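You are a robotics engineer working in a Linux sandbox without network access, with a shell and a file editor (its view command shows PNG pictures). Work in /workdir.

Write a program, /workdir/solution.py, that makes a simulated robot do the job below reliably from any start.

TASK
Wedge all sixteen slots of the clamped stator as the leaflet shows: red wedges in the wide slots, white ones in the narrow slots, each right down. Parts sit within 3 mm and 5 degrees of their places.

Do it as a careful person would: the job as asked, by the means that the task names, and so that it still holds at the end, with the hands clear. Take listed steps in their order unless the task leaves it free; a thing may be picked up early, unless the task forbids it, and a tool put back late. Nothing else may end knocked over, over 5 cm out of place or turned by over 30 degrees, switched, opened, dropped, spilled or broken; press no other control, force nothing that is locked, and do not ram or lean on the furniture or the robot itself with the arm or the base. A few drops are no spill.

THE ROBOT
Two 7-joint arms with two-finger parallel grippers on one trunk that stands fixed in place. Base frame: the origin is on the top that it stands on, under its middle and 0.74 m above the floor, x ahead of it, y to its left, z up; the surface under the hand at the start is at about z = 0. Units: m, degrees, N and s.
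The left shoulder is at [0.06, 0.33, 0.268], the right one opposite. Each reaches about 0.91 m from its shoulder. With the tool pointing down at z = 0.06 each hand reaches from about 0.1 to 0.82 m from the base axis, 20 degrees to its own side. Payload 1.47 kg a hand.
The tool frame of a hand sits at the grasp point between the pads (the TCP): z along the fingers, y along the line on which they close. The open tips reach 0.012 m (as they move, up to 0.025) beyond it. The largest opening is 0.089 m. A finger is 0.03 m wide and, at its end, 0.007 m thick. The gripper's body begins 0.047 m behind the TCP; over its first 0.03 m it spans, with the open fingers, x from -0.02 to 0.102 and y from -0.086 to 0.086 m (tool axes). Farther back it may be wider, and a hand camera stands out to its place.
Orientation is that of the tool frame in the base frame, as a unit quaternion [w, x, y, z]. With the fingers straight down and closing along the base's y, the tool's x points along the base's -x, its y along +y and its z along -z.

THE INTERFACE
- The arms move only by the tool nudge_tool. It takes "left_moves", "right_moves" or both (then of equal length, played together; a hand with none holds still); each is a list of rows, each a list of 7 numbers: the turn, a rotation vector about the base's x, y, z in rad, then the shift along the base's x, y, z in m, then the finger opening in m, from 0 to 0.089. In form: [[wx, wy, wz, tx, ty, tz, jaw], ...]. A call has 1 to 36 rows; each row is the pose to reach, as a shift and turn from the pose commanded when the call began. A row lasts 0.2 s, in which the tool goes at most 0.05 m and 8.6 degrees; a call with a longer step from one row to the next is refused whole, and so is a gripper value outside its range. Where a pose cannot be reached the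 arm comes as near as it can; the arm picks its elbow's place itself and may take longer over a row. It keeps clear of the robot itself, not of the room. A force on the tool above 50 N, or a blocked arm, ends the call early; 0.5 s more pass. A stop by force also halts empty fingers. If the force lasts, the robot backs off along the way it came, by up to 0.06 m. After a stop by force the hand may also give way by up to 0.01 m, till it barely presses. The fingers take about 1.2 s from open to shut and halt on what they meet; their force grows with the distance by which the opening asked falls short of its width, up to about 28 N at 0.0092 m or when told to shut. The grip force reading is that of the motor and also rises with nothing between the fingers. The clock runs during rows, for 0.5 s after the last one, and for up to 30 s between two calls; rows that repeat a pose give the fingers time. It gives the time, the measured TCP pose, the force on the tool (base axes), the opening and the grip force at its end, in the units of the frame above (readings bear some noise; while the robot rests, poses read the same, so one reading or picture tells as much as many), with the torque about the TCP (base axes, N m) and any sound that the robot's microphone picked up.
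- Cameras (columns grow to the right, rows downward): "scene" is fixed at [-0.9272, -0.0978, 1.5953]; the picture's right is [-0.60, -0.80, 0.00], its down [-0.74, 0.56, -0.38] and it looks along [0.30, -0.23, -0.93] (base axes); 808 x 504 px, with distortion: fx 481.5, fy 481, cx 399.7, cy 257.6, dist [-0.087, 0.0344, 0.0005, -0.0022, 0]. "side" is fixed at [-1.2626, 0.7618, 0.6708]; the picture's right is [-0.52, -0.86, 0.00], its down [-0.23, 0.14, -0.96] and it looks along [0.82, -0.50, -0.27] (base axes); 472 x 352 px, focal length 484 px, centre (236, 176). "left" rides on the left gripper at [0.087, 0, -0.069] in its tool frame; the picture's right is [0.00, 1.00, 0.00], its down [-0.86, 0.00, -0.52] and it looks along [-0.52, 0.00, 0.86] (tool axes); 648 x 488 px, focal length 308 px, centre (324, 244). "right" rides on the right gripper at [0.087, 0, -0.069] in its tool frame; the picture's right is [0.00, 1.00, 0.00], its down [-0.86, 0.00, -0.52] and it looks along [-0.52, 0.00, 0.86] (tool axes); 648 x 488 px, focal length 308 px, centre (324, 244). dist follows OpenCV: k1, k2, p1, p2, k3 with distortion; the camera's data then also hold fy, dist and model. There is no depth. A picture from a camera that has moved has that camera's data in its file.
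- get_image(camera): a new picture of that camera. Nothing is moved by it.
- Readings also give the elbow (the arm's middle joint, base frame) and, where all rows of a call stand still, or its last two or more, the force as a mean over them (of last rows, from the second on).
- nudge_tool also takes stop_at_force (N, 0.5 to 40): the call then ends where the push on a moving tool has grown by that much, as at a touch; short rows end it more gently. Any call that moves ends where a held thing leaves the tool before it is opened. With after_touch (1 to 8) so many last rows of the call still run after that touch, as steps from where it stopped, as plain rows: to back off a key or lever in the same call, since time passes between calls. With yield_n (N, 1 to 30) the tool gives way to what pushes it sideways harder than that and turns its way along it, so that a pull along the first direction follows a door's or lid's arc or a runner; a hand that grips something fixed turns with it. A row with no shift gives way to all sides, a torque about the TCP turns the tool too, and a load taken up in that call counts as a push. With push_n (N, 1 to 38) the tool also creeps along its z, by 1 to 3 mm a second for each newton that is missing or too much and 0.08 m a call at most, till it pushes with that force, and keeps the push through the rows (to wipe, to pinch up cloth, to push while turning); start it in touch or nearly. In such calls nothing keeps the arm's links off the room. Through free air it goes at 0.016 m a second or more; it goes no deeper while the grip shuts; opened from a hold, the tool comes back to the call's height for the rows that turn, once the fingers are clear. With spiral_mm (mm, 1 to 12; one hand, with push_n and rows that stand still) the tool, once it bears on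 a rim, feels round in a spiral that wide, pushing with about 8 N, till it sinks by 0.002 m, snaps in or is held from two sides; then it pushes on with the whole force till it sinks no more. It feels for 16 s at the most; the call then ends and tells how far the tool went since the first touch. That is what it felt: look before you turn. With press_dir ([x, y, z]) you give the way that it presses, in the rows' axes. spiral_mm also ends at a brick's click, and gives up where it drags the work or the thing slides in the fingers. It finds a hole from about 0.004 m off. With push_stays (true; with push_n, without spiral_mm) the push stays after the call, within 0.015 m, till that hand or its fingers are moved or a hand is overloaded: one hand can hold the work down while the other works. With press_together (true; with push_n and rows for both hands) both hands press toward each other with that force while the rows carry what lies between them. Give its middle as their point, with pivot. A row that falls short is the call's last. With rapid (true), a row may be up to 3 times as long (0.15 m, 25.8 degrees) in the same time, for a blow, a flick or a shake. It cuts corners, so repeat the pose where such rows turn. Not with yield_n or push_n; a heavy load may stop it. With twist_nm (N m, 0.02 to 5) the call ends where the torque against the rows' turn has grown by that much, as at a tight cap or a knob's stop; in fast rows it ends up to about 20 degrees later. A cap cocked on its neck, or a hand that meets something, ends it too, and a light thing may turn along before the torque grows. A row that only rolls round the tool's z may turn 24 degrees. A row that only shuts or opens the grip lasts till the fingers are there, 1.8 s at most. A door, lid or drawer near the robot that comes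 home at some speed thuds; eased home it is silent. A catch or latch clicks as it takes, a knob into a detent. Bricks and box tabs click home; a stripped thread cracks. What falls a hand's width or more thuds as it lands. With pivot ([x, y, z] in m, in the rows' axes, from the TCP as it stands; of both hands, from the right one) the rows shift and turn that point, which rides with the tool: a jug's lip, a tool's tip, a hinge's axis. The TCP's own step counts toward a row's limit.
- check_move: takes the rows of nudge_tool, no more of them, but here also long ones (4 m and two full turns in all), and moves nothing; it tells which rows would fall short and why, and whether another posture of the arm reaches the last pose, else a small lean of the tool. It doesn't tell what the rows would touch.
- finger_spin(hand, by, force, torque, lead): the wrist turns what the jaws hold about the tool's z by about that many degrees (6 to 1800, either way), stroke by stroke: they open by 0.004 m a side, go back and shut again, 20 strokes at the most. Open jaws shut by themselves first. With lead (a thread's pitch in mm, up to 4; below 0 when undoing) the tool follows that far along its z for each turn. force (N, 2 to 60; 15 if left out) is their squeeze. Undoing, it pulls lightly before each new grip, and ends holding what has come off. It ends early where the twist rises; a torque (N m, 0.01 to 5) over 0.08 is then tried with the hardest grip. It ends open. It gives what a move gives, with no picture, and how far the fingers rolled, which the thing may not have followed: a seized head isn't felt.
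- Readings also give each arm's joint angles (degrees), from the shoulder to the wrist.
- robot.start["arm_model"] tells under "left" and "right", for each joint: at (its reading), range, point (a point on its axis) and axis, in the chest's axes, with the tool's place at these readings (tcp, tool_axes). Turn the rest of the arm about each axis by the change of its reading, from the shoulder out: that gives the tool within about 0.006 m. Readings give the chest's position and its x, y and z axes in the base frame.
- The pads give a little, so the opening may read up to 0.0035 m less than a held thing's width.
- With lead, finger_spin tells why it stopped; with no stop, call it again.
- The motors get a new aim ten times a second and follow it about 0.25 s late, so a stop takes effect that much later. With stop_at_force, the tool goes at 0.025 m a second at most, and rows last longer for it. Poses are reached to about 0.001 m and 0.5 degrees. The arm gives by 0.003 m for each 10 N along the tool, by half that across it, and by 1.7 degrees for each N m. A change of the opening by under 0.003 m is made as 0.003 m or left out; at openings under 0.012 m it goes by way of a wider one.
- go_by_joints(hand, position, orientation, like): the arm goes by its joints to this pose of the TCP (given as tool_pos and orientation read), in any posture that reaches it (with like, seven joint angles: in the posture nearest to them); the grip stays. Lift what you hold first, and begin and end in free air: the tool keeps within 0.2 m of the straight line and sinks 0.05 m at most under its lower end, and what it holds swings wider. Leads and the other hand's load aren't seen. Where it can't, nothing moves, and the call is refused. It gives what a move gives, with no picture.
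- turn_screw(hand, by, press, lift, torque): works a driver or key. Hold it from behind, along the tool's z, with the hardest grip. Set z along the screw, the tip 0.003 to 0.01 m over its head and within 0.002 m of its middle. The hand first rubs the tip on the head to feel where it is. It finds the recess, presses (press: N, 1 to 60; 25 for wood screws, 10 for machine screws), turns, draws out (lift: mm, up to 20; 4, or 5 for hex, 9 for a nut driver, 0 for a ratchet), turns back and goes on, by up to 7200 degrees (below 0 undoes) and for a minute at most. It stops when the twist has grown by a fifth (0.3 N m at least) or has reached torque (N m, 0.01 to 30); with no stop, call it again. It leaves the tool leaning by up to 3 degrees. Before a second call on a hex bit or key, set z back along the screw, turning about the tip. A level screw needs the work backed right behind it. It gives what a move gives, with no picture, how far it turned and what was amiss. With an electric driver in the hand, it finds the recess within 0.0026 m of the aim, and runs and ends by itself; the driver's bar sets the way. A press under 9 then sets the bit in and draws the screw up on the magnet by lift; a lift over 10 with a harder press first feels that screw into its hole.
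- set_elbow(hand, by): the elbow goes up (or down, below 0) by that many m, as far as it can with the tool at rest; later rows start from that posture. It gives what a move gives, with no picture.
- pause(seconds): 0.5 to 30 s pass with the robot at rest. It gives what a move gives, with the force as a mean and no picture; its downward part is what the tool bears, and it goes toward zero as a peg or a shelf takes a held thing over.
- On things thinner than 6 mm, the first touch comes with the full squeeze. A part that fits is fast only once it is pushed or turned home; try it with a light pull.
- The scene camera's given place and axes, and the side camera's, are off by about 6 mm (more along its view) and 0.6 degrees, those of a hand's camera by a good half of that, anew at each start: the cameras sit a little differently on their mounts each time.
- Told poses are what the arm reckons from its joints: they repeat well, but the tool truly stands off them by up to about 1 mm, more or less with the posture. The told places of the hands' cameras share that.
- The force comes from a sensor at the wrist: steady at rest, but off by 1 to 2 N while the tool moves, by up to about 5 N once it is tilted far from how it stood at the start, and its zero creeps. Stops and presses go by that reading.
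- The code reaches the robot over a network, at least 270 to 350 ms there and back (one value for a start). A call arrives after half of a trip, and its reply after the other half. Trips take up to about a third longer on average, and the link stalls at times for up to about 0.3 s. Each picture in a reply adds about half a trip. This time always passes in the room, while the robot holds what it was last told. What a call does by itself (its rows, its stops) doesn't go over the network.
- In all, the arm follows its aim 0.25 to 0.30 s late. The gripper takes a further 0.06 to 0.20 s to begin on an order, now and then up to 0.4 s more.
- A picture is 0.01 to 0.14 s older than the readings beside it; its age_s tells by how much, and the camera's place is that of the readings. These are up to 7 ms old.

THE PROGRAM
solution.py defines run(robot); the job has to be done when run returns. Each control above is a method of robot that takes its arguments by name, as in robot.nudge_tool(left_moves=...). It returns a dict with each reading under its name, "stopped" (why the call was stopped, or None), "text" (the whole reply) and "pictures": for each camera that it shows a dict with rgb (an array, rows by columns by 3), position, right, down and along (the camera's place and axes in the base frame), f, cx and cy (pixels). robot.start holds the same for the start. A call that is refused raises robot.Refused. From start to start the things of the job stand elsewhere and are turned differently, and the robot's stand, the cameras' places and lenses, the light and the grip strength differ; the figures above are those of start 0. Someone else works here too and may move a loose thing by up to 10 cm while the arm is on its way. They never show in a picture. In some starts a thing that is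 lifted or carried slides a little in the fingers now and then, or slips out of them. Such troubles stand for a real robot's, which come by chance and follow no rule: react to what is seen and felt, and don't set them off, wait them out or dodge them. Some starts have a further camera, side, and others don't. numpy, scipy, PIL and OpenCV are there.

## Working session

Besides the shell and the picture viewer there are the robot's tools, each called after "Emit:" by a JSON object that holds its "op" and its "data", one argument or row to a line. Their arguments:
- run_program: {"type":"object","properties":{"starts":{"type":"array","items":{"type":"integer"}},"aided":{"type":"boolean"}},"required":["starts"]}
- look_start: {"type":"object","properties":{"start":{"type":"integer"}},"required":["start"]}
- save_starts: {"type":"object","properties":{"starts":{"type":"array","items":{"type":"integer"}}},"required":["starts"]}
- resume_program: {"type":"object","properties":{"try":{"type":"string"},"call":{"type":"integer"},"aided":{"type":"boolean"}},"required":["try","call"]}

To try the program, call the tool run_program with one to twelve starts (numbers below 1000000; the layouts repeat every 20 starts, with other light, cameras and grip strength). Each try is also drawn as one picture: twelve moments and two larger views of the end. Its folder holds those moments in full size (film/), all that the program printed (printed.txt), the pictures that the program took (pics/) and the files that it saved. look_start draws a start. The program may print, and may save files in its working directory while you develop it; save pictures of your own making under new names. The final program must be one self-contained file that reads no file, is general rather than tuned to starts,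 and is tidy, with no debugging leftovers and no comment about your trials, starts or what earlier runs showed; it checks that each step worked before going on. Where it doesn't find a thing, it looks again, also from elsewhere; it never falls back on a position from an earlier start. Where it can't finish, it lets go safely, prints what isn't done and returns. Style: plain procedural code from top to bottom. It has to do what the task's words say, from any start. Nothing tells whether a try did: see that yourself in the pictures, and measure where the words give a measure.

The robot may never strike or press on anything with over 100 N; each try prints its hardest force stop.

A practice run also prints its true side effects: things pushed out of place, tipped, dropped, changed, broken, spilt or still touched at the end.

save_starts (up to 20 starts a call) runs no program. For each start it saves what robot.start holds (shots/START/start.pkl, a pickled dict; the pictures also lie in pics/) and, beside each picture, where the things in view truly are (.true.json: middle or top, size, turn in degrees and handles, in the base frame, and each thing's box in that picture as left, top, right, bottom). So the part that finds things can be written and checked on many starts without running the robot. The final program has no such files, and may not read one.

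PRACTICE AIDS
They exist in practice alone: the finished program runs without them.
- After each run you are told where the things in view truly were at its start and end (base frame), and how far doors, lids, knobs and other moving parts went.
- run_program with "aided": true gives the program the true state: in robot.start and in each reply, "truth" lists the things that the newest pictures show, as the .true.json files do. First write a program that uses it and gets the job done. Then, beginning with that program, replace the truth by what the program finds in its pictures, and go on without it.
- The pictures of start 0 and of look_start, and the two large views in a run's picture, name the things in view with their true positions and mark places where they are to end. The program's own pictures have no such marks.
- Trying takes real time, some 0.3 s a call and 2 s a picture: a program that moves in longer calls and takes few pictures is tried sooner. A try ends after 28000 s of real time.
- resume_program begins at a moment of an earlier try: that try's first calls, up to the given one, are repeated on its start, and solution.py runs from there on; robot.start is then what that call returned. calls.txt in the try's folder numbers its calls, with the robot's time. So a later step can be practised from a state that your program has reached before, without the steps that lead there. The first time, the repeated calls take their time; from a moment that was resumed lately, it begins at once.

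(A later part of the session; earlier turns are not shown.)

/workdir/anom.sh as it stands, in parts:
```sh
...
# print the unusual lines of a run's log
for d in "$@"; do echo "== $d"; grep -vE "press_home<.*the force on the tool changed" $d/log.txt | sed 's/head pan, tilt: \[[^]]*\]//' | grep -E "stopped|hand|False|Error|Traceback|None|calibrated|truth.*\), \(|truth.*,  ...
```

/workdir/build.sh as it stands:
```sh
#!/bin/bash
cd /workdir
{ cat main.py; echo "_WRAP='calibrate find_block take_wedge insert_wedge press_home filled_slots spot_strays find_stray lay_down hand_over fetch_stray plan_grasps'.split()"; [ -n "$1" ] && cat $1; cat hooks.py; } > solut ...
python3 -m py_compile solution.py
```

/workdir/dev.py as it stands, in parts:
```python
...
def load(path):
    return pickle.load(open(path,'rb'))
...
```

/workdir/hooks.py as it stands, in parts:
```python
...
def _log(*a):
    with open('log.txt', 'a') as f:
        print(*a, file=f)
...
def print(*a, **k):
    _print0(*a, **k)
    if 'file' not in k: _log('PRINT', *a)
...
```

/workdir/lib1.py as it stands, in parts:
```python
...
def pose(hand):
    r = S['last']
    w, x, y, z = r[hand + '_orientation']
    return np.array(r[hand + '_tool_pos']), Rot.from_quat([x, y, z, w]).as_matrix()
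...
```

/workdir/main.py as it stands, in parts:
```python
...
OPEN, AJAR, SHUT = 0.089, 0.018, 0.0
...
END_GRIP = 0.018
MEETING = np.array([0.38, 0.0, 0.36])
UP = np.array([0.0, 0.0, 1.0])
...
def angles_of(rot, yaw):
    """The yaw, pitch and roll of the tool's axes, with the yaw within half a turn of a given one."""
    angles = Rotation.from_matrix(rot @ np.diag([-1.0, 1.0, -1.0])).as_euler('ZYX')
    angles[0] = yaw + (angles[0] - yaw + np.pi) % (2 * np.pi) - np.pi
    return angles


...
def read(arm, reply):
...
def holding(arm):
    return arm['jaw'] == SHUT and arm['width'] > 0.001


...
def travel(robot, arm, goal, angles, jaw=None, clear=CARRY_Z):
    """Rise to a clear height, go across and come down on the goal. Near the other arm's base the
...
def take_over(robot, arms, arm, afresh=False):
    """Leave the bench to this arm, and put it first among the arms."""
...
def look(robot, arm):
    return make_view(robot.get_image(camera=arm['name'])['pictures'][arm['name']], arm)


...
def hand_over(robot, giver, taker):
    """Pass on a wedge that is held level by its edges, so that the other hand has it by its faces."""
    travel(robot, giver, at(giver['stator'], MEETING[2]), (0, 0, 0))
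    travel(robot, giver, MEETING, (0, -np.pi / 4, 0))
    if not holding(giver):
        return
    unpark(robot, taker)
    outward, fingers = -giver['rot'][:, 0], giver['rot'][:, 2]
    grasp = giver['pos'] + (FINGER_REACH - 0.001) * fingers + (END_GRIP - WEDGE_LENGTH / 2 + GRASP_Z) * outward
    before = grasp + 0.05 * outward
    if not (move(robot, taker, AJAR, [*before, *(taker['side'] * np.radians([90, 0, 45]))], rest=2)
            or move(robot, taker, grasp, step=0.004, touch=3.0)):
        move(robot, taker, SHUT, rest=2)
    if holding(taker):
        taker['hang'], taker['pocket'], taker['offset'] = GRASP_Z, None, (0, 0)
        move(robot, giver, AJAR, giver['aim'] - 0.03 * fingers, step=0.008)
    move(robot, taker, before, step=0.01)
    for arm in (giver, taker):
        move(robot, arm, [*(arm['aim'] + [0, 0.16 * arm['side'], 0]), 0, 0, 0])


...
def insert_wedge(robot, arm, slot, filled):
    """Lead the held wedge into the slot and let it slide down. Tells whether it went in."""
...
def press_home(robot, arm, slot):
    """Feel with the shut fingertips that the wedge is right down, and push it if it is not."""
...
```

```bash
cd /workdir && for s in 10 17 24 19; do echo == $s; grep -A1 -E "hand_over" runs/019_start$s/log.txt | sed 's/head pan, tilt: \[[^]]*\]//' | grep -E "hand_over" | cut -c1-300 | head -24; done
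```

```text
== 10
180 450.4 nudge r travel<hand_over [0.3245, -0.0911, 0.3598] F [0.3, 0.1, -0.5] w 0.0084 [58, -23, -12, 117, -4, 85, -132]  
181 453.5 nudge r travel<hand_over [0.3803, -0.0004, 0.3598] F [0.2, -0.1, -0.3] w 0.0084 [51, -22, 8, 130, -44, 54, -99]  
182 456.9 go_by l swing<unpark<hand_over [0.134, 0.7538, 0.3999] F [0.0, 0.3, -0.4] w 0.0888 [-76, -7, -3, 97, 0, 90, -119]  
183 460.3 go_by l swing<unpark<hand_over [0.4896, 0.3304, 0.4002] F [0.3, 0.6, -0.4] w 0.0888 [-1, -7, 0, 97, 0, 90, -120]  
184 464.0 nudge l hand_over<fetch_stray [0.4766, 0.1179, 0.4094] F [-0.4, 1.0, -0.1] w 0.0176 [19, 43, 13, 22, 1, 142, -68]  left hand out of reach, approached as far as the arm can: row 8 (row 8: the arm is stretched; short by 0.008 m and 1.0 degrees)
185 465.1 nudge l hand_over<fetch_stray [0.4756, 0.1151, 0.4092] F [-0.2, 1.2, -0.4] w 0.0176 [19, 43, 13, 22, 1, 142, -68]  left hand out of reach, approached as far as the arm can: row 1 (row 1: the arm is stretched; short by 0.007 m and 0.0 degrees)
186 467.6 nudge r hand_over<fetch_stray [0.38, -0.1605, 0.3598] F [0.2, 0.0, -0.4] w 0.0084 [53, -23, -20, 116, -7, 85, -144]  
187 471.9 nudge l hand_over<fetch_stray [0.4763, 0.2741, 0.4094] F [0.2, 0.7, -0.6] w 0.0176 [-1, -9, 8, 96, 1, 92, -173]  
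       hand_over -> None
282 724.1 nudge r travel<hand_over [0.3111, 0.0915, 0.2763] F [0.2, 0.0, -0.2] w 0.0 [29, 2, 30, 106, -1, 71, -120] stopped in row 4 (right hand): the held thing left the tool; the commanded pose is now the measured one 
283 727.6 nudge r travel<hand_over [0.3798, 0.0001, 0.3602] F [-0.2, -0.1, -0.1] w 0.0 [24, -26, 30, 131, -31, 48, -108]  
       hand_over -> None
307 792.3 nudge r travel<hand_over [0.325, -0.0908, 0.36] F [-0.1, 0.0, -0.3] w 0.0084 [28, -23, 10, 117, 4, 85, -142]  
308 795.0 nudge r travel<hand_over [0.3798, 0.0002, 0.3599] F [-0.2, -0.2, 0.0] w 0.0084 [19, -27, 34, 131, -28, 47, -110]  
309 798.4 go_by l swing<unpark<hand_over [0.1337, 0.7541, 0.3997] F [-0.1, 1.1, 0.0] w 0.0176 [-79, -7, 0, 97, 0, 90, -120]  
310 801.8 go_by l swing<unpark<hand_over [0.4896, 0.3307, 0.4003] F [-0.1, 1.5, 0.0] w 0.0176 [0, -7, 0, 97, 0, 90, -119]  
311 804.0 nudge l hand_over<fetch_stray [0.4769, 0.1179, 0.411] F [-0.4, 2.0, 0.3] w 0.0176 [19, 43, 11, 21, 2, 142, -69]  left hand out of reach, approached as far as the arm can: row 6 (row 6: the arm is stretched; short by 0.008 m and 1.0 degrees)
312 805.1 nudge l hand_over<fetch_stray [0.4761, 0.1154, 0.409] F [-0.7, 2.0, 0.6] w 0.0176 [19, 43, 11, 22, 2, 142, -68]  left hand out of reach, approached as far as the arm can: row 1 (row 1: the arm is stretched; short by 0.007 m and 0.0 degrees)
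313 807.4 nudge r hand_over<fetch_stray [0.3796, -0.1601, 0.3601] F [0.0, 0.2, -0.2] w 0.0084 [27, -22, 0, 117, 0, 84, -152]  
314 811.7 nudge l hand_over<fetch_stray [0.4755, 0.2741, 0.4094] F [0.2, 1.4, 0.1] w 0.0176 [0, -9, 6, 97, 1, 92, -173]  
       hand_over -> None
365 943.7 nudge r travel<hand_over [0.3244, -0.0343, 0.36] F [-0.2, 0.3, -0.2] w 0.0084 [65, -16, -14, 111, -3, 84, -48]  
366 947.2 nudge r travel<hand_over [0.3247, -0.0911, 0.3599] F [-0.1, 0.1, -0.1] w 0.0084 [76, -26, -26, 117, -11, 86, -126]  
367 950.3 nudge r travel<hand_over [0.3801, 0.0003, 0.3594] F [-0.1, 0.0, 0.2] w 0.0084 [71, -21, -8, 129, -51, 60, -94]  
== 17
292 719.7 nudge r travel<hand_over [0.324, 0.0606, 0.3604] F [-0.1, -0.3, -0.2] w 0.0084 [55, -1, 0, 96, 0, 84, -123]  
293 722.5 nudge r travel<hand_over [0.3798, 0.0004, 0.3593] F [-0.2, -0.4, -0.2] w 0.0084 [57, -21, 3, 129, -46, 56, -97]  
294 723.8 nudge l swing<unpark<hand_over [-0.3441, 0.4771, 0.3998] F [0.2, 0.5, 0.1] w 0.0888 [-153, -7, -6, 97, 0, 90, -119]  
295 726.5 go_by l swing<unpark<hand_over [0.1352, 0.7537, 0.3998] F [0.0, 0.5, 0.1] w 0.0888 [-78, -7, 0, 97, 0, 90, -119]  
296 729.3 go_by l swing<unpark<hand_over [0.4897, 0.3295, 0.4001] F [0.1, 0.5, 0.1] w 0.0888 [0, -7, 0, 97, 0, 90, -119]  
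297 733.0 nudge l hand_over<fetch_stray [0.4761, 0.1168, 0.4101] F [0.1, 0.4, 0.2] w 0.0177 [19, 43, 12, 21, 2, 142, -68]  left hand out of reach, approached as far as the arm can: row 8 (row 8: the arm is stretched; short by 0.007 m and 1.0 degrees)
298 734.1 nudge l hand_over<fetch_stray [0.4756, 0.1139, 0.4091] F [0.2, 0.3, 0.1] w 0.0177 [19, 43, 12, 21, 2, 142, -67]  left hand out of reach, approached as far as the arm can: row 1 (row 1: the arm is stretched; short by 0.006 m and 0.0 degrees)
299 736.6 nudge r hand_over<fetch_stray [0.38, -0.1597, 0.3599] F [-0.2, -0.5, -0.2] w 0.0084 [59, -24, -24, 116, -9, 86, -141]  
300 740.1 nudge l hand_over<fetch_stray [0.4748, 0.2741, 0.409] F [0.2, 0.4, 0.2] w 0.0177 [-1, -9, 8, 97, 1, 92, -173]  
       hand_over -> None
377 943.5 nudge r travel<hand_over [0.2886, 0.1238, 0.3601] F [-0.7, -0.2, -0.4] w 0.0 [60, 6, 3, 87, 0, 85, -89] stopped in row 13 (right hand): the held thing left the tool; the commanded pose is now the measured one 
378 946.8 nudge r travel<hand_over [0.3803, -0.0, 0.3598] F [-0.6, -0.5, -0.6] w 0.0 [57, -21, 3, 129, -45, 56, -98]  
       hand_over -> None
854 2145.3 nudge l travel<hand_over [0.3256, 0.0598, 0.3597] F [0.2, 0.0, 0.0] w 0.006 [51, -18, -5, 114, -1, 84, -132]  
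855 2148.4 nudge l travel<hand_over [0.3802, 0.0007, 0.3597] F [0.0, 0.2, 0.1] w 0.006 [45, -22, 13, 130, -41, 53, -100]  
856 2150.5 nudge r swing<unpark<hand_over [-0.3437, -0.4777, 0.3998] F [1.9, 1.5, -0.3] w 0.0888 [-151, -7, -7, 96, -1, 90, -118]  
857 2153.0 go_by r swing<unpark<hand_over [0.1354, -0.7539, 0.4003] F [1.7, 1.2, -0.3] w 0.0888 [-78, -7, -1, 96, 0, 90, -119]  
858 2155.7 go_by r swing<unpark<hand_over [0.4897, -0.3296, 0.3998] F [1.7, 1.2, -0.3] w 0.0888 [0, -7, 0, 97, 0, 90, -119]  
859 2159.4 nudge r hand_over<fetch_stray [0.4775, -0.1188, 0.4109] F [1.7, 1.4, -0.2] w 0.0177 [19, 42, 11, 23, 2, 142, -69]  right hand out of reach, approached as far as the arm can: row 8 (row 8: the arm is stretched; short by 0.009 m and 1.0 degrees)
860 2160.5 nudge r hand_over<fetch_stray [0.4765, -0.1161, 0.4103] F [1.8, 1.3, -0.2] w 0.0177 [20, 42, 11, 23, 2, 141, -69]  right hand out of reach, approached as far as the arm can: row 1 (row 1: the arm is stretched; short by 0.006 m and 0.0 degrees)
861 2163.0 nudge l hand_over<fetch_stray [0.3799, 0.1601, 0.3603] F [0.4, 0.0, 0.2] w 0.006 [48, -23, -15, 116, -6, 85, -146]  
862 2166.4 nudge r hand_over<fetch_stray [0.4758, -0.276, 0.4102] F [1.7, 1.5, -0.2] w 0.0177 [1, -9, 4, 96, 1, 92, -173]  
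       hand_over -> None
895 2257.6 nudge l travel<hand_over [0.3258, 0.0601, 0.3596] F [0.3, 0.1, 0.1] w 0.006 [43, -19, 1, 114, 0, 84, -135]  
== 24
304 765.6 nudge r travel<hand_over [0.248, 0.2778, 0.3461] F [0.0, 1.3, -0.4] w 0.0084 [77, 52, -23, 18, 19, 110, -38]  right hand out of reach, approached as far as the arm can: row 5 (row 5: the arm is stretched; short by 0.014 m and 0.0 degrees)
336 852.4 nudge r travel<hand_over [0.2351, 0.2641, 0.2697] F [-0.1, 1.2, -0.6] w 0.0084 [52, 33, 33, 68, -17, 82, -35]  right hand out of reach, approached as far as the arm can: row 3 (row 3: the arm would meet the other arm; short by 0.01 m and 0.0 degrees)
488 1253.6 nudge r travel<hand_over [0.2356, 0.2635, 0.266] F [0.4, 1.2, -0.4] w 0.0084 [41, 39, 51, 68, -29, 85, -30]  right hand out of reach, approached as far as the arm can: row 3 (row 3: the arm would meet the other arm; short by 0.014 m and 0.0 degrees)
917 2391.6 nudge l travel<hand_over [0.224, 0.06, 0.36] F [0.3, -0.9, 0.2] w 0.0059 [93, -35, -23, 123, -13, 89, -106]  
918 2394.3 nudge l travel<hand_over [0.3799, 0.0, 0.3603] F [0.3, -0.4, 0.2] w 0.0059 [83, -23, -18, 128, -55, 63, -92]  
919 2395.6 nudge r swing<unpark<hand_over [-0.3439, -0.4763, 0.3996] F [1.4, 1.0, 0.3] w 0.0889 [-153, -8, -6, 97, 0, 90, -119]  
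920 2398.9 go_by r swing<unpark<hand_over [0.1339, -0.7534, 0.3998] F [1.0, 0.8, 0.2] w 0.0889 [-78, -7, -1, 97, 0, 90, -120]  
921 2401.5 go_by r swing<unpark<hand_over [0.4891, -0.3299, 0.4004] F [1.4, 0.6, 0.4] w 0.0889 [-1, -8, 1, 97, 0, 90, -120]  
922 2405.0 nudge r hand_over<fetch_stray [0.4767, -0.1178, 0.411] F [1.7, 1.0, -0.1] w 0.018 [20, 43, 11, 21, 2, 143, -69]  right hand out of reach, approached as far as the arm can: row 8 (row 8: the arm is stretched; short by 0.008 m and 1.0 degrees)
923 2406.8 nudge r hand_over<fetch_stray [0.4756, -0.115, 0.4097] F [1.5, 0.8, 0.1] w 0.018 [20, 43, 11, 21, 2, 143, -68]  right hand out of reach, approached as far as the arm can: row 1 (row 1: the arm is stretched; short by 0.007 m and 0.0 degrees)
924 2409.3 nudge l hand_over<fetch_stray [0.3791, 0.1597, 0.36] F [0.2, -0.6, 0.5] w 0.0059 [86, -33, -41, 116, -21, 90, -130]  
925 2412.8 nudge r hand_over<fetch_stray [0.4764, -0.275, 0.4105] F [1.2, 0.9, 0.1] w 0.018 [1, -9, 5, 97, 0, 92, -173]  
       hand_over -> None
958 2501.2 nudge l travel<hand_over [0.2244, 0.0599, 0.3595] F [0.4, -0.6, 0.2] w 0.0059 [98, -36, -27, 123, -15, 90, -103]  
959 2504.1 nudge l travel<hand_over [0.3795, 0.0001, 0.36] F [0.4, -0.4, 0.0] w 0.0059 [89, -23, -22, 128, -56, 65, -91]  
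960 2505.4 nudge r swing<unpark<hand_over [-0.344, -0.477, 0.4] F [1.4, 1.0, 0.1] w 0.018 [-153, -7, -6, 97, 0, 90, -119]  
961 2508.1 go_by r swing<unpark<hand_over [0.1351, -0.7534, 0.3996] F [1.0, 0.9, -0.1] w 0.018 [-77, -7, -1, 96, 0, 90, -119]  
962 2510.8 go_by r swing<unpark<hand_over [0.4906, -0.3298, 0.4001] F [1.1, 0.9, 0.3] w 0.018 [0, -7, 0, 97, 0, 90, -119]  
963 2513.1 nudge r hand_over<fetch_stray [0.4761, -0.1169, 0.4098] F [1.0, 1.1, 0.1] w 0.018 [20, 43, 11, 21, 2, 143, -68]  right hand out of reach, approached as far as the arm can: row 6 (row 6: the arm is stretched; short by 0.008 m and 1.0 degrees)
964 2514.1 nudge r hand_over<fetch_stray [0.4757, -0.1144, 0.4093] F [1.2, 1.1, 0.2] w 0.018 [20, 43, 11, 21, 2, 142, -68]  right hand out of reach, approached as far as the arm can: row 1 (row 1: the arm is stretched; short by 0.007 m and 0.0 degrees)
965 2516.6 nudge l hand_over<fetch_stray [0.3803, 0.1599, 0.3602] F [0.6, -0.6, -0.1] w 0.0059 [92, -36, -44, 115, -24, 91, -127]  
966 2520.1 nudge r hand_over<fetch_stray [0.4751, -0.2743, 0.4098] F [1.0, 1.3, 0.1] w 0.018 [4, -9, 2, 97, 0, 92, -172]  
       hand_over -> None
1141 2993.8 nudge l travel<hand_over [0.2242, 0.06, 0.3601] F [0.8, -0.4, 0.0] w 0.0059 [118, -44, -37, 122, -25, 95, -92]  
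== 19
337 848.5 nudge r travel<hand_over [0.2757, -0.0398, 0.3603] F [-0.2, -0.6, -0.6] w 0.0084 [27, -23, 20, 116, 8, 86, -134]  
338 851.6 nudge r travel<hand_over [0.38, 0.0001, 0.3596] F [-0.6, -0.4, 0.0] w 0.0084 [15, -29, 37, 132, -24, 45, -113]  
339 853.8 nudge l swing<unpark<hand_over [-0.3443, 0.4771, 0.4006] F [-0.2, 0.1, 0.0] w 0.0888 [-152, -7, -7, 97, 0, 90, -119]  
340 856.4 go_by l swing<unpark<hand_over [0.1349, 0.7531, 0.3998] F [0.0, 0.1, -0.1] w 0.0888 [-78, -7, -1, 97, 0, 90, -119]  
341 859.0 go_by l swing<unpark<hand_over [0.4901, 0.3292, 0.3998] F [0.3, -0.3, 0.6] w 0.0888 [0, -7, 0, 97, 0, 90, -120]  
342 862.7 nudge l hand_over<fetch_stray [0.4767, 0.1163, 0.4096] F [0.0, 0.3, -0.1] w 0.0181 [20, 43, 11, 21, 2, 142, -68]  left hand out of reach, approached as far as the arm can: row 8 (row 8: the arm is stretched; short by 0.007 m and 1.0 degrees)
343 863.8 nudge l hand_over<fetch_stray [0.4752, 0.1134, 0.4097] F [-0.3, 0.3, 0.2] w 0.0181 [20, 43, 11, 21, 2, 142, -67]  left hand out of reach, approached as far as the arm can: row 1 (row 1: the arm is stretched; short by 0.006 m and 0.0 degrees)
344 866.1 nudge r hand_over<fetch_stray [0.38, -0.1605, 0.36] F [-0.2, -0.4, -0.5] w 0.0084 [23, -22, 3, 117, 1, 85, -153]  
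345 869.7 nudge l hand_over<fetch_stray [0.4754, 0.2743, 0.4092] F [0.0, -0.2, -0.1] w 0.0181 [0, -9, 6, 97, 0, 92, -173]  
       hand_over -> None
```

```bash
cd /workdir && ls runs/019_start10 | head -20; ls runs/019_start10/v*.pkl | head -60 | tr '\n' ' '; sed -n 176,182p runs/019_start10/calls.txt | cut -c1-200; head -c 1500 x4.py; python3 - <<'E'
import pickle,numpy as np
np.set_printoptions(precision=5,suppress=True)
import glob
seen={}
for f in sorted(glob.glob('/workdir/runs/019_start10/v*.pkl')):
    n=int(f[-8:-4])
    if n>180: break
    pic,arm,truth,caller=pickle.load(open(f,'rb'))
    seen[arm['name']]=(n,arm)
for k,(n,a) in seen.items(): print(n,{x:y for x,y in a.items()})
E
```

```text
calls.txt
film
film.png
log.txt
pics
printed.txt
solution.py
truth.pkl
v0006.pkl
v0008.pkl
v0012.pkl
v0014.pkl
v0016.pkl
v0018.pkl
v0020.pkl
v0022.pkl
v0024.pkl
v0026.pkl
v0033.pkl
v0035.pkl
runs/019_start10/v0006.pkl runs/019_start10/v0008.pkl runs/019_start10/v0012.pkl runs/019_start10/v0014.pkl runs/019_start10/v0016.pkl runs/019_start10/v0018.pkl runs/019_start10/v0020.pkl runs/019_start10/v0022.pkl runs/019_start10/v0024.pkl runs/019_start10/v0026.pkl runs/019_start10/v0033.pkl runs/019_start10/v0035.pkl runs/019_start10/v0037.pkl runs/019_start10/v0039.pkl runs/019_start10/v0041.pkl runs/019_start10/v0043.pkl runs/019_start10/v0045.pkl runs/019_start10/v0047.pkl runs/019_start10/v0050.pkl runs/019_start10/v0055.pkl runs/019_start10/v0060.pkl runs/019_start10/v0067.pkl runs/019_start10/v0071.pkl runs/019_start10/v0073.pkl runs/019_start10/v0075.pkl runs/019_start10/v0077.pkl runs/019_start10/v0079.pkl runs/019_start10/v0081.pkl runs/019_start10/v0083.pkl runs/019_start10/v0085.pkl runs/019_start10/v0087.pkl runs/019_start10/v0089.pkl runs/019_start10/v0091.pkl runs/019_start10/v0093.pkl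 runs/019_start10/v0095.pkl runs/019_start10/v0107.pkl runs/019_start10/v0109.pkl runs/019_start10/v0111.pkl runs/019_start10/v0113.pkl runs/019_start10/v0115.pkl runs/019_start10/v0117.pkl runs/019_start10/v0119.pkl runs/019_start10/v0121.pkl runs/019_start10/v0123.pkl runs/019_start10/v0135.pkl runs/019_start10/v0137.pkl runs/019_start10/v0139.pkl runs/019_start10/v0141.pkl runs/019_start10/v0143.pkl runs/019_start10/v0145.pkl runs/019_start10/v0147.pkl runs/019_start10/v0149.pkl runs/019_start10/v0151.pkl runs/019_start10/v0158.pkl runs/019_start10/v0160.pkl runs/019_start10/v0162.pkl runs/019_start10/v0164.pkl runs/019_start10/v0166.pkl runs/019_start10/v0168.pkl runs/019_start10/v0170.pkl 176 439.4 s nudge_tool
177 441.5 s nudge_tool
178 443.6 s nudge_tool
179 446.3 s nudge_tool
180 450.4 s nudge_tool
181 453.5 s nudge_tool
182 456.9 s go_by_joints
def _TEST(robot):
    right, left = new_arm(robot, 'right', -1), new_arm(robot, 'left', 1)
    for arm in (left, right):
        swing(robot, arm, 0)
    middle = find_stator(robot, (right, left))
    # profile of the right hand, seen by the left camera
    travel(robot, right, np.array([0.36, -0.10, 0.28]), (np.radians(-90), 0, 0), OPEN)
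    travel(robot, left, np.array([0.30, 0.13, 0.30]), (0, 0, 0), OPEN); _log(move(robot, left, [0.30, 0.12, 0.30, 0, 0, np.radians(-75)]))
    for jaw in (0.0, 0.014, 0.062):
        move(robot, right, jaw, rest=3)
        _log('PROFILE', jaw, right['pos'], right['width'])
        _pk.dump(dict(right), open(f"r{_L['n']+1:04d}.pk", 'wb'))
        look(robot, left)
    travel(robot, right, np.array([0.36, -0.10, 0.28]), (0, 0, 0), 0.014)
    _pk.dump(dict(right), open(f"r{_L['n']+1:04d}.pk", 'wb'))
    look(robot, left)
    park(robot, left)
    calibrate(robot, right, middle)
    arm = right; st = arm['stator']
    def probe(tag, xy, yaw, jaw, floor):
        p = place(st, xy, 0.125)
        travel(robot, arm, p, (st[2] + yaw, 0, 0), jaw, 0.125)
        s = move(robot, arm, at(p, floor + FINGER_REACH - 0.004), step=0.005, touch=3.0)
        _log('PROBE', tag, xy, round(np.degrees(yaw)), jaw, 'tip z', round(arm['pos'][2] - FINGER_REACH, 4), arm['force'])
    for jaw in (0.0, 0.012, 0.016, 0.02, 0.026, 0.034):
        probe('bore', (0, 0), 0, jaw, FLOOR_Z)
    for jaw in (0.0, 0.013):
        for xy in ((0, 0.003), (0, 0.006), (0, 0.009), (0, 026 {'name': 'left', 'side': 1, 'shoulder': array([0.06, 0.33, 0.  ]), 'other': array([ 0.06, -0.33,  0.  ]), 'jaw': np.float64(0.089), 'parked': False, 'mount': array([ 0.00412,  0.00556, -0.00053,  0.00228,  0.00051, -0.00104]), 'colour': None, 'block': None, 'pockets': [0, 1, 2, 3, 4, 5, 6, 7], 'bumps': [], 'shifted': False, 'pocket': None, 'hang': None, 'offset': (0, 0), 'pos': array([ 0.2849, -0.1487,  0.3001]), 'rot': array([[-0.8649 , -0.00245, -0.50194],
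       [-0.00141,  1.     , -0.00245],
       [ 0.50194, -0.00141, -0.8649 ]]), 'width': 0.0888, 'force': array([-1. ,  0.9,  0.2]), 'aim': array([ 0.28486, -0.14926,  0.30002]), 'angles': array([ 0.00033,  0.52405, -0.00033]), 'stator': array([ 0.32485, -0.0894 , -0.00243,  0.06999])}
174 {'name': 'right', 'side': -1, 'shoulder': array([ 0.06, -0.33,  0.  ]), 'other': array([0.06, 0.33, 0.  ]), 'jaw': np.float64(0.089), 'parked': False, 'mount': array([-0.00121,  0.00054,  0.00045,  0.00191,  0.00217, -0.00125]), 'colour': 'red', 'block': array([0.31531, 0.0946 , 1.25961]), 'pockets': [2, 3, 4, 5, 6, 7], 'bumps': [], 'shifted': False, 'pocket': 1, 'hang': None, 'offset': array([ 0.018, -0.   ]), 'pos': array([0.2187, 0.05  , 0.1802]), 'rot': array([[ 0.81638,  0.5775 ,  0.00251],
       [ 0.57751, -0.81638, -0.0013 ],
       [ 0.0013 ,  0.00251, -1.     ]]), 'width': 0.0888, 'force': array([ 0.3,  0.2, -0.1]), 'aim': array([0.21881, 0.04986, 0.18004]), 'angles': array([-2.52977,  0.00026,  0.0005 ]), 'stator': array([ 0.32497, -0.09103,  0.0003 ,  0.06984])}
```

```bash
cd /workdir && cat > mkres.py <<'E'
"""mkres.py TRY CALL [body.py] -> x6.py: rebuild the arms as they were and go on"""
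import sys, glob, pickle, re, numpy as np
run, call = sys.argv[1], int(sys.argv[2])
seen = {}
files = sorted(glob.glob(f'runs/{run}/v*.pkl'))
for f in files:
    n = int(f[-8:-4])
    pic, arm, truth, caller = pickle.load(open(f, 'rb'))
    if n <= call or seen.get(arm['name'], {}).get('block') is None:
        seen[arm['name']] = arm
    if n <= call: last = arm['name']
keep = {k: {x: (np.round(a[x], 6).tolist() if isinstance(a[x], (np.ndarray, np.floating)) else a[x]) for x in ('mount', 'stator', 'block', 'colour', 'pockets', 'shifted', 'pocket', 'hang', 'offset')} for k, a in seen.items()}
yaw = {k: float(a['angles'][0]) for k, a in seen.items()}
if seen['left']['block'] is None:
    for l in open(f'runs/{run}/log.txt'):
        m = re.match(r'\s+block \[(.*)\] (\w+)', l)
        if m and m.group(2) == 'white':
            keep['left']['block'] = [float(v) for v in m.group(1).split()]; keep['left']['colour'] = 'white'; break
out = f'''
_ARMS, _YAW, _FIRST = {keep!r}, {yaw!r}, {last!r}
def _arms(robot):
    start = robot.start
    arms = []
    for name, side in (('right', -1), ('left', 1)):
        shoulder = np.array([0.06, 0.33 * side, 0.0])
        arm = {{'name': name, 'side': side, 'shoulder': shoulder, 'other': shoulder * [1, -1, 1], 'bumps': []}}
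        read(arm, start)
        arm['aim'], arm['angles'] = arm['pos'], angles_of(arm['rot'], _YAW[name])
        arm['parked'] = bool(arm['pos'][0] < -0.2)
        arm['jaw'] = SHUT if start[name + '_gripper_force'] > 10 else arm['width']
        for k, v in _ARMS[name].items():
            arm[k] = np.array(v) if k in ('mount', 'stator', 'block', 'offset') else v
        arms.append(arm)
    arms.sort(key=lambda arm: arm['name'] != _FIRST)
    return arms
'''
open('x6.py', 'w').write(out + open(sys.argv[3]).read())
E
cat > b1.py <<'E'
def _TEST(robot):
    arms = _arms(robot)
    giver, taker = arms
    _log(giver['jaw'], giver['width'], robot.start['right_gripper_force'])
    giver['jaw'] = SHUT
    hand_over(robot, giver, taker)
    _log('after', giver['width'], taker['width'], taker['hang'])
    if holding(taker):
        take_over(robot, arms, taker)
        _log(insert_wedge(robot, taker, 7, {0, 3}))
        press_home(robot, taker, 7)
        look(robot, taker)
E
python3 - <<'E'
s=open('/workdir/main.py').read()
s=s.replace("MEETING = np.array([0.38, 0.0, 0.36])","MEETING = np.array([0.34, 0.0, 0.28])")
s=s.replace("travel(robot, giver, MEETING, (0, -np.pi / 4, 0))","travel(robot, giver, MEETING, (0, np.radians(-60), 0))")
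s=s.replace("np.radians([90, 0, 45])","np.radians([90, 0, 30])")
open('/workdir/main.py','w').write(s)
E
python3 mkres.py 019_start10 179 b1.py && ./build.sh x6.py; head -c 1200 x6.py
```

```text
_ARMS, _YAW, _FIRST = {'left': {'mount': [0.004121, 0.005564, -0.000528, 0.002279, 0.00051, -0.001042], 'stator': [0.324848, -0.089396, -0.002427, 0.069995], 'block': [0.28788, -0.292507, 1.832212], 'colour': 'white', 'pockets': [0, 1, 2, 3, 4, 5, 6, 7], 'shifted': False, 'pocket': None, 'hang': None, 'offset': (0, 0)}, 'right': {'mount': [-0.001211, 0.000535, 0.000446, 0.001905, 0.002171, -0.001253], 'stator': [0.32497, -0.091026, 0.000301, 0.06984], 'block': [0.315314, 0.094604, 1.259608], 'colour': 'red', 'pockets': [2, 3, 4, 5, 6, 7], 'shifted': False, 'pocket': 1, 'hang': None, 'offset': [0.018, -0.0]}}, {'left': 1.8315667804152815, 'right': -2.5297656529113897}, 'right'
def _arms(robot):
    start = robot.start
    arms = []
    for name, side in (('right', -1), ('left', 1)):
        shoulder = np.array([0.06, 0.33 * side, 0.0])
        arm = {'name': name, 'side': side, 'shoulder': shoulder, 'other': shoulder * [1, -1, 1], 'bumps': []}
        read(arm, start)
        arm['aim'], arm['angles'] = arm['pos'], angles_of(arm['rot'], _YAW[name])
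        arm['parked'] = bool(arm['pos'][0] < -0.2)
        arm['jaw'] = SHUT if start[name + '_gripper_force'] > 10 else arm['width']
 
```

Emit:
{"op": "resume_program", "data": {
  "try": "019_start10",
  "call": 179,
  "aided": true
}}

```text
start 10: the program ran to its end; ended at 511 s after 22 calls; force stops 0; side effects: sw wide6 is still touched; picture: runs/020_start10/film.png
truly, at the start (base frame, m): narrow wedge middle [0.231, -0.288, 0.026], turned -75.0 degrees; narrow wedge middle [0.241, -0.325, 0.026], turned -75.0 degrees; narrow wedge middle [0.266, -0.279, 0.026], turned -75.0 degrees; narrow wedge middle [0.276, -0.316, 0.026], turned -75.0 degrees; narrow wedge middle [0.301, -0.27, 0.026], turned -75.0 degrees; narrow wedge middle [0.311, -0.306, 0.026], turned -75.0 degrees; wide wedge middle [0.371, 0.097, 0.026], turned -108.0 degrees; narrow wedge middle [0.335, -0.26, 0.026], turned -75.0 degrees; narrow wedge middle [0.345, -0.297, 0.026], turned -75.0 degrees; stator leaflet middle [0.577, -0.103, 0.133], turned -95.0 degrees; narrow wedge block middle [0.288, -0.293, 0.009], turned -75.0 degrees; wide wedge block middle [0.314, 0.095, 0.009], turned -108.0 degrees; spinner nut middle [0.302, 0.222, 0.012], turned -90.0 degrees; fan impeller middle [0.402, 0.315, 0.011], turned -90.0 degrees
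truly, at the end (base frame, m): wide wedge middle [0.256, 0.094, 0.026], turned -108.0 degrees; wide wedge middle [0.337, 0.108, 0.026], turned -108.0 degrees; wide wedge middle [0.325, 0.072, 0.026], turned -108.0 degrees; wide wedge middle [0.362, -0.083, 0.052], turned -77.0 degrees; wide wedge block middle [0.314, 0.095, 0.009], turned -108.0 degrees; narrow wedge block middle [0.288, -0.293, 0.009], turned -75.0 degrees; stator leaflet middle [0.577, -0.103, 0.133], turned -95.0 degrees; fan impeller middle [0.402, 0.315, 0.011], turned -90.0 degrees; motor rotor middle [0.275, 0.355, 0.065], turned -90.0 degrees; rotor block middle [0.275, 0.355, 0.013], turned -90.0 degrees
```

```bash
cd /workdir && cat > lg <<'E'
#!/bin/bash
sed 's/head pan, tilt: \[[^]]*\]//' runs/$1/log.txt | grep -vE "${2:-^$}" | cut -c1-${3:-300}
E
chmod +x lg; ./lg 020_start10
```

```text
0.0 0.0084 27.9
1 450.0 nudge r travel<hand_over [0.325, -0.0909, 0.2799] F [0.1, 0.1, -0.3] w 0.0084 [57, -24, -12, 131, -5, 72, -132]  
2 453.5 nudge r travel<hand_over [0.3399, 0.0001, 0.2796] F [0.3, -0.1, -0.2] w 0.0084 [41, -23, 27, 145, -64, 49, -68]  
3 455.6 nudge l swing<unpark<hand_over [-0.3446, 0.4769, 0.4] F [0.0, 0.8, -0.2] w 0.0888 [-152, -7, -7, 97, -1, 90, -119]  
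4 459.0 go_by l swing<unpark<hand_over [0.1335, 0.7532, 0.4001] F [0.1, 0.2, -0.3] w 0.0888 [-79, -7, 0, 97, 0, 90, -120]  
5 462.4 go_by l swing<unpark<hand_over [0.49, 0.3304, 0.3998] F [0.0, 0.3, -0.2] w 0.0888 [0, -7, 0, 97, 0, 90, -119]  
6 466.9 nudge l hand_over<_TEST [0.4121, -0.0001, 0.3579] F [-0.7, 0.7, -0.1] w 0.0176 [22, 25, 17, 63, 12, 115, -47]  
7 471.4 nudge l hand_over<_TEST [0.3875, -0.0008, 0.3146] F [-0.5, 1.3, 0.2] w 0.0176 [21, 18, 17, 80, 13, 105, -49]  
8 473.5 nudge l hand_over<_TEST [0.3875, -0.0009, 0.3146] F [-1.0, 1.3, 0.0] w 0.0032 [21, 18, 17, 80, 13, 105, -49]  
9 476.0 nudge r hand_over<_TEST [0.3142, -0.0, 0.2945] F [0.3, 0.1, -0.1] w 0.0176 [44, -27, 28, 145, -59, 53, -71]  
10 478.1 nudge l hand_over<_TEST [0.4117, -0.0003, 0.3581] F [-0.7, 1.3, -0.2] w 0.0028 [22, 25, 17, 63, 12, 115, -47]  
11 481.0 nudge r hand_over<_TEST [0.3134, -0.1597, 0.2946] F [0.1, 0.3, -0.3] w 0.0176 [57, -36, -18, 136, -11, 78, -135]  
12 484.7 nudge l hand_over<_TEST [0.4125, 0.1596, 0.3582] F [0.2, 0.7, -0.2] w 0.0028 [14, -16, 9, 112, 2, 84, -157]  
       hand_over -> None
after 0.0176 0.0028 0.062
13 486.4 nudge r swing<park<take_over [0.3136, -0.16, 0.3996] F [0.2, 0.0, -0.4] w 0.0176 [58, -33, -16, 117, -8, 94, -135]  
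14 488.7 go_by r swing<park<take_over<_TEST [0.4898, -0.3305, 0.4005] F [0.1, 0.1, -0.5] w 0.0176 [1, -8, -1, 97, 0, 90, -119]  
15 491.5 go_by r swing<park<take_over<_TEST [0.1343, -0.7537, 0.4005] F [0.0, 0.2, -0.2] w 0.0176 [-76, -7, -3, 97, 0, 90, -119]  
16 494.2 go_by r swing<park<take_over<_TEST [-0.344, -0.4773, 0.4003] F [0.4, -0.3, -0.4] w 0.0176 [-153, -7, -5, 97, 0, 90, -119]  
17 499.1 nudge l travel<insert_wedge [0.2879, -0.0821, 0.1462] F [0.2, 0.6, -0.4] w 0.0028 [21, 7, 40, 124, -6, 50, -36]  
18 image left insert_wedge
      truth [('wide', [0.288, -0.081, 0.108], 78.0, 0)]
19 503.6 nudge l insert_wedge<_TEST [0.2883, -0.0827, 0.1132] F [-0.5, -2.8, 0.7] w 0.0028 [22, 11, 38, 126, -9, 44, -33]  
20 506.3 nudge l insert_wedge<_TEST [0.2884, -0.0824, 0.1364] F [0.2, 0.5, -0.4] w 0.0128 [22, 9, 39, 124, -7, 48, -35]  
       insert_wedge -> True
True
21 510.2 nudge l press_home<_TEST [0.292, -0.0831, 0.1021] F [0.2, 1.0, 1.1] w 0.0 [23, 13, 38, 125, -11, 44, -32] stopped in row 13 (left hand): the force on the tool changed by as much as was asked; the commanded pose now lies on the row's line, as far along as the tool go 
       press_home -> None
22 image left _TEST
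```

View /workdir/runs/020_start10/film.png

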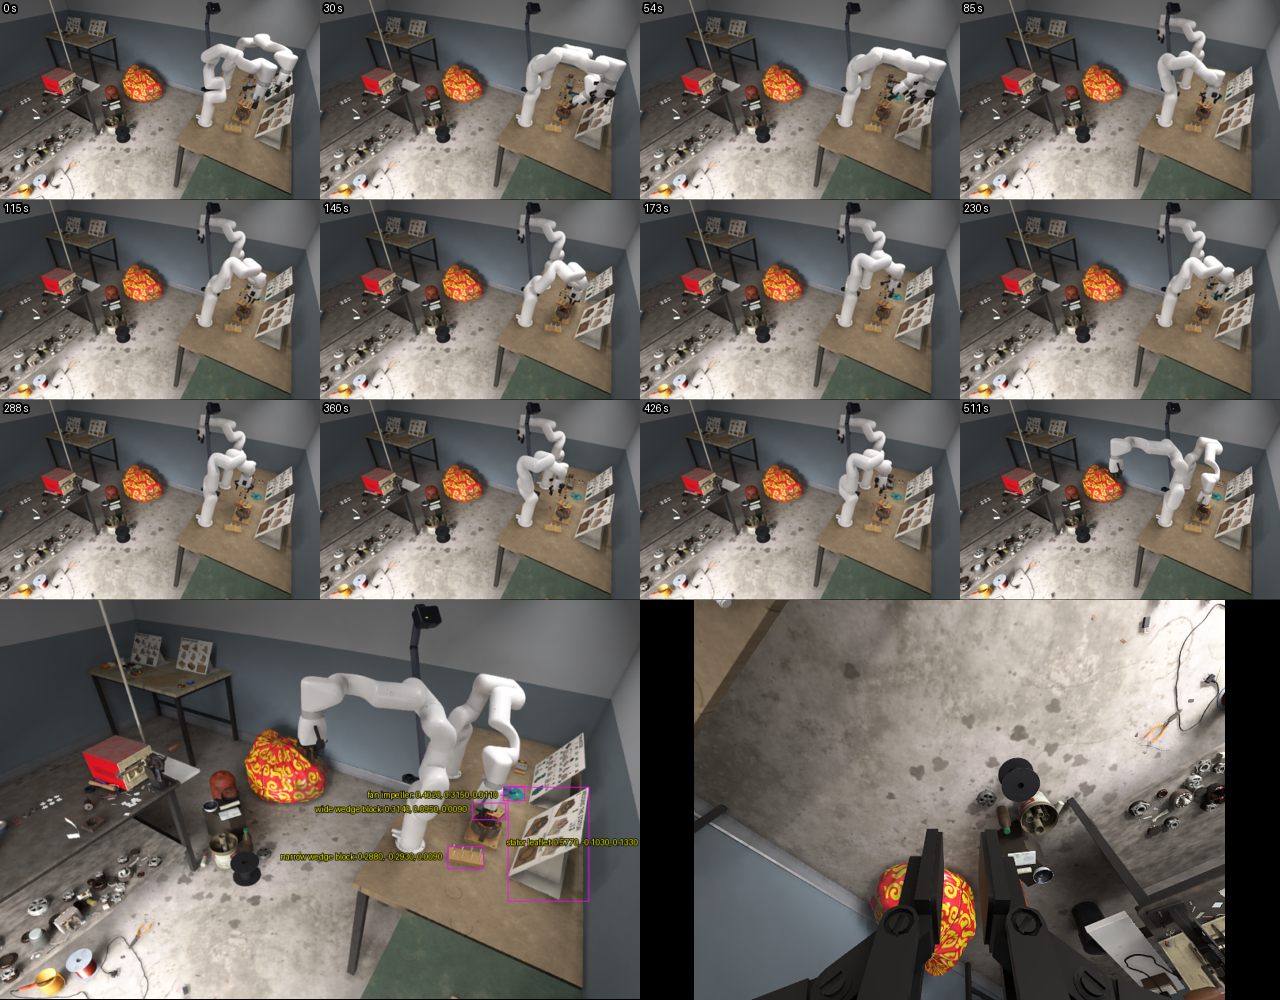

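```bash
cd /workdir && cat > story <<'E'
#!/bin/bash
sed 's/head pan, tilt: \[[^]]*\]//' runs/$1/log.txt | awk '/DROP/{c=1} c' | grep -E "DROP|PRINT|plan|fetch_stray<|lay_down<|find_stray ->|out of reach|left the tool|hand_over<fetch|filled_slots ->" | grep -v "look_round" | grep -vE "go_by|swing" | sed -E 's/<wedge_slots//; s/ F \[[^]]*\]//; s/: the commanded pose.*//; s/; the commanded pose.*//; s/the force on the tool changed by as much as was asked/touch/; s/ \[-?[0-9]+(, -?[0-9]+){6}\]//; s/array//g' | cut -c1-${2:-170}
E
chmod +x story; ./story 019_start10 | head -90
```

```text
DROP red 0.14 [0.3667 0.0759 0.16  ]
       filled_slots -> {0}
       find_stray -> [0.3874 0.0633 0.0014 0.4412 0.8974 0.    ]
       plan 2 [(([ 0.3985,  0.059 , -0.4464]), np.float64(0.06199999999999999), np.float64(-0.005))] offset [([-0.012,  0.   ])]
97 236.9 nudge r fetch_stray [0.3988, 0.0598, 0.0209] w 0.062 stopped in row 30 (right hand): touch
98 239.0 nudge r fetch_stray [0.3993, 0.06, 0.0232] w 0.052  
99 241.1 nudge r fetch_stray [0.3985, 0.0595, 0.0411] w 0.052  
100 243.8 nudge r fetch_stray [0.3986, 0.0596, 0.1601] w 0.052  
102 247.8 nudge r lay_down [0.2142, -0.0269, 0.1507] w 0.0288 stopped in row 2 (right hand): the held thing left the tool
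103 250.2 nudge r lay_down [0.2137, -0.0273, 0.1558] w 0.0404  
104 252.5 nudge r lay_down [0.2261, -0.0048, 0.1555] w 0.0404  
105 253.8 nudge r lay_down [0.2265, -0.0054, 0.1601] w 0.0404  
       filled_slots -> {0}
       find_stray -> [ 0.2505  0.0566  0.0014  0.9973 -0.074   0.    ]
       plan 45 [(([ 0.2169,  0.0592, -0.0753]), np.float64(0.01800000000000001), np.float64(-0.005))] offset [([0.034, 0.   ])]
125 307.1 nudge r fetch_stray [0.2163, 0.0597, 0.0255] w 0.018 stopped in row 30 (right hand): touch
126 308.9 nudge r fetch_stray [0.2164, 0.0596, 0.0256] w 0.0084  
127 311.1 nudge r fetch_stray [0.2165, 0.0591, 0.0453] w 0.0084  
128 313.8 nudge r fetch_stray [0.2167, 0.0592, 0.16] w 0.0084  
130 323.4 nudge r lay_down [0.1864, 0.0086, 0.0256] w 0.0084 stopped in row 29 (right hand): touch
131 325.5 nudge r lay_down [0.1869, 0.0083, 0.03] w 0.0204  
132 327.6 nudge r lay_down [0.2083, 0.0211, 0.0301] w 0.0204  
133 329.5 nudge r lay_down [0.2079, 0.0209, 0.1598] w 0.0204  
       filled_slots -> {0}
       find_stray -> [ 0.2046 -0.0215  0.0014 -0.5115  0.8593  0.    ]
       plan 76 [(([ 0.1952, -0.0064, -1.0302]), np.float64(0.01800000000000003), np.float64(-0.005))] offset [([ 0.018, -0.   ])]
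153 380.9 nudge r fetch_stray [0.1954, -0.0063, 0.0254] w 0.0176 stopped in row 30 (right hand): touch
154 382.8 nudge r fetch_stray [0.1953, -0.0065, 0.0254] w 0.0  
155 384.9 nudge r fetch_stray [0.1958, -0.0065, 0.0451] w 0.0  
156 387.6 nudge r fetch_stray [0.1953, -0.0061, 0.1603] w 0.0  
       filled_slots -> {0}
       find_stray -> [ 0.2188  0.0498  0.0014  0.5089 -0.8608  0.    ]
       plan 131 [(([ 0.2103,  0.0651, -1.0328]), np.float64(0.018000000000000023), np.float64(-0.005))] offset [([ 0.018, -0.   ])]
176 439.4 nudge r fetch_stray [0.2106, 0.0656, 0.0255] w 0.0176 stopped in row 30 (right hand): touch
177 441.5 nudge r fetch_stray [0.2106, 0.0656, 0.0255] w 0.0084  
178 443.6 nudge r fetch_stray [0.2106, 0.0651, 0.0452] w 0.0084  
179 446.3 nudge r fetch_stray [0.2105, 0.0652, 0.16] w 0.0084  
184 464.0 nudge l hand_over<fetch_stray [0.4766, 0.1179, 0.4094] w 0.0176  left hand out of reach, approached as far as the arm can: row 8 (row 8: the arm is stretched; s
185 465.1 nudge l hand_over<fetch_stray [0.4756, 0.1151, 0.4092] w 0.0176  left hand out of reach, approached as far as the arm can: row 1 (row 1: the arm is stretched; s
186 467.6 nudge r hand_over<fetch_stray [0.38, -0.1605, 0.3598] w 0.0084  
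187 471.9 nudge l hand_over<fetch_stray [0.4763, 0.2741, 0.4094] w 0.0176  
193 491.7 nudge r lay_down [0.1939, -0.0057, 0.025] w 0.0084 stopped in row 29 (right hand): touch
194 493.6 nudge r lay_down [0.194, -0.0056, 0.0299] w 0.0204  
195 495.8 nudge r lay_down [0.2164, 0.0064, 0.0296] w 0.0204  
196 497.6 nudge r lay_down [0.2158, 0.0065, 0.16] w 0.0204  
DROP red 0.17 [0.2912 0.0532 0.16  ]
DROP red 0.41 [0.2892 0.0239 0.16  ]
       filled_slots -> {0, 3, 4, 7, 8}
       find_stray -> [ 0.3292  0.0917  0.0194 -0.9997 -0.0231  0.    ]
       plan 138 [(([0.311 , 0.0912, 0.0221]), np.float64(0.018000000000000016), np.float64(0.012999999999999998))] offset [([ 0.018, -0.   ])]
278 715.8 nudge r fetch_stray [0.3112, 0.0911, 0.0434] w 0.0176 stopped in row 26 (right hand): touch
279 717.9 nudge r fetch_stray [0.3111, 0.0912, 0.0434] w 0.0084  
280 720.0 nudge r fetch_stray [0.3113, 0.0917, 0.0631] w 0.0084  
281 722.5 nudge r fetch_stray [0.3107, 0.0909, 0.1599] w 0.0084  
282 724.1 nudge r travel<hand_over [0.3111, 0.0915, 0.2763] w 0.0 stopped in row 4 (right hand): the held thing left the tool
       filled_slots -> {0, 3, 4, 7, 8}
       find_stray -> [ 0.287   0.0863  0.0194  0.881  -0.4731  0.    ]
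       plan 174 [(([ 0.2713,  0.0947, -0.4894]), np.float64(0.018000000000000037), np.float64(0.012999999999999998))] offset [([0.018, 0.   ])]
303 782.1 nudge r fetch_stray [0.2709, 0.0947, 0.0432] w 0.0184 stopped in row 26 (right hand): touch
304 784.0 nudge r fetch_stray [0.2709, 0.0947, 0.0432] w 0.0084  
305 786.3 nudge r fetch_stray [0.2711, 0.0944, 0.0634] w 0.0084  
306 788.8 nudge r fetch_stray [0.2705, 0.0949, 0.1603] w 0.0084  
311 804.0 nudge l hand_over<fetch_stray [0.4769, 0.1179, 0.411] w 0.0176  left hand out of reach, approached as far as the arm can: row 6 (row 6: the arm is stretched; sh
312 805.1 nudge l hand_over<fetch_stray [0.4761, 0.1154, 0.409] w 0.0176  left hand out of reach, approached as far as the arm can: row 1 (row 1: the arm is stretched; sh
313 807.4 nudge r hand_over<fetch_stray [0.3796, -0.1601, 0.3601] w 0.0084  
314 811.7 nudge l hand_over<fetch_stray [0.4755, 0.2741, 0.4094] w 0.0176  
320 832.0 nudge r lay_down [0.3059, 0.1104, 0.0432] w 0.0084 stopped in row 26 (right hand): touch
321 834.0 nudge r lay_down [0.3058, 0.1099, 0.0483] w 0.0204  
322 836.4 nudge r lay_down [0.3273, 0.1221, 0.0482] w 0.0204  
323 838.0 nudge r lay_down [0.3274, 0.1226, 0.1598] w 0.0204  
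       filled_slots -> {0, 3, 4, 7, 8}
       find_stray -> [0.3027 0.0364 0.0014 0.9168 0.3994 0.    ]
       plan 0 [] offset []
       filled_slots -> {0, 3, 4, 7, 8}
       find_stray -> [ 0.315   0.0945  0.0194  0.5029 -0.8643  0.    ]
       plan 147 [(([0.3058, 0.1108, 5.2311]), np.float64(0.018000000000000044), np.float64(0.012999999999999998))] offset [([0.018, 0.   ])]
361 930.3 nudge r fetch_stray [0.3231, 0.0797, 0.0431] w 0.018 stopped in row 26 (right hand): touch
362 932.4 nudge r fetch_stray [0.3231, 0.0798, 0.0431] w 0.0084  
363 934.7 nudge r fetch_stray [0.323, 0.0797, 0.0634] w 0.0084  
364 937.2 nudge r fetch_stray [0.3229, 0.0801, 0.16] w 0.0084  
370 959.3 nudge l hand_over<fetch_stray [0.4761, 0.1162, 0.411] w 0.0176  left hand out of reach, approached as far as the arm can: row 6 (row 6: the arm is stretched; sh
371 961.2 nudge l hand_over<fetch_stray [0.4747, 0.1111, 0.4091] w 0.0176  left hand out of reach, approached as far as the arm can: row 1 (row 1: the arm is stretched; s
372 963.7 nudge r hand_over<fetch_stray [0.3805, -0.1602, 0.3603] w 0.0084  
373 967.2 nudge l hand_over<fetch_stray [0.4751, 0.2713, 0.4095] w 0.0176  
379 986.4 nudge r lay_down [0.3053, 0.1095, 0.043] w 0.0084 stopped in row 26 (right hand): touch
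380 988.5 nudge r lay_down [0.3052, 0.1095, 0.0482] w 0.0204  
381 990.9 nudge r lay_down [0.3272, 0.1223, 0.0478] w 0.0204  
382 992.5 nudge r lay_down [0.3264, 0.1222, 0.1603] w 0.0204  
       filled_slots -> {0, 3, 4, 7, 8}
       find_stray -> [0.3023 0.0363 0.0014 0.9157 0.4019 0.    ]
```

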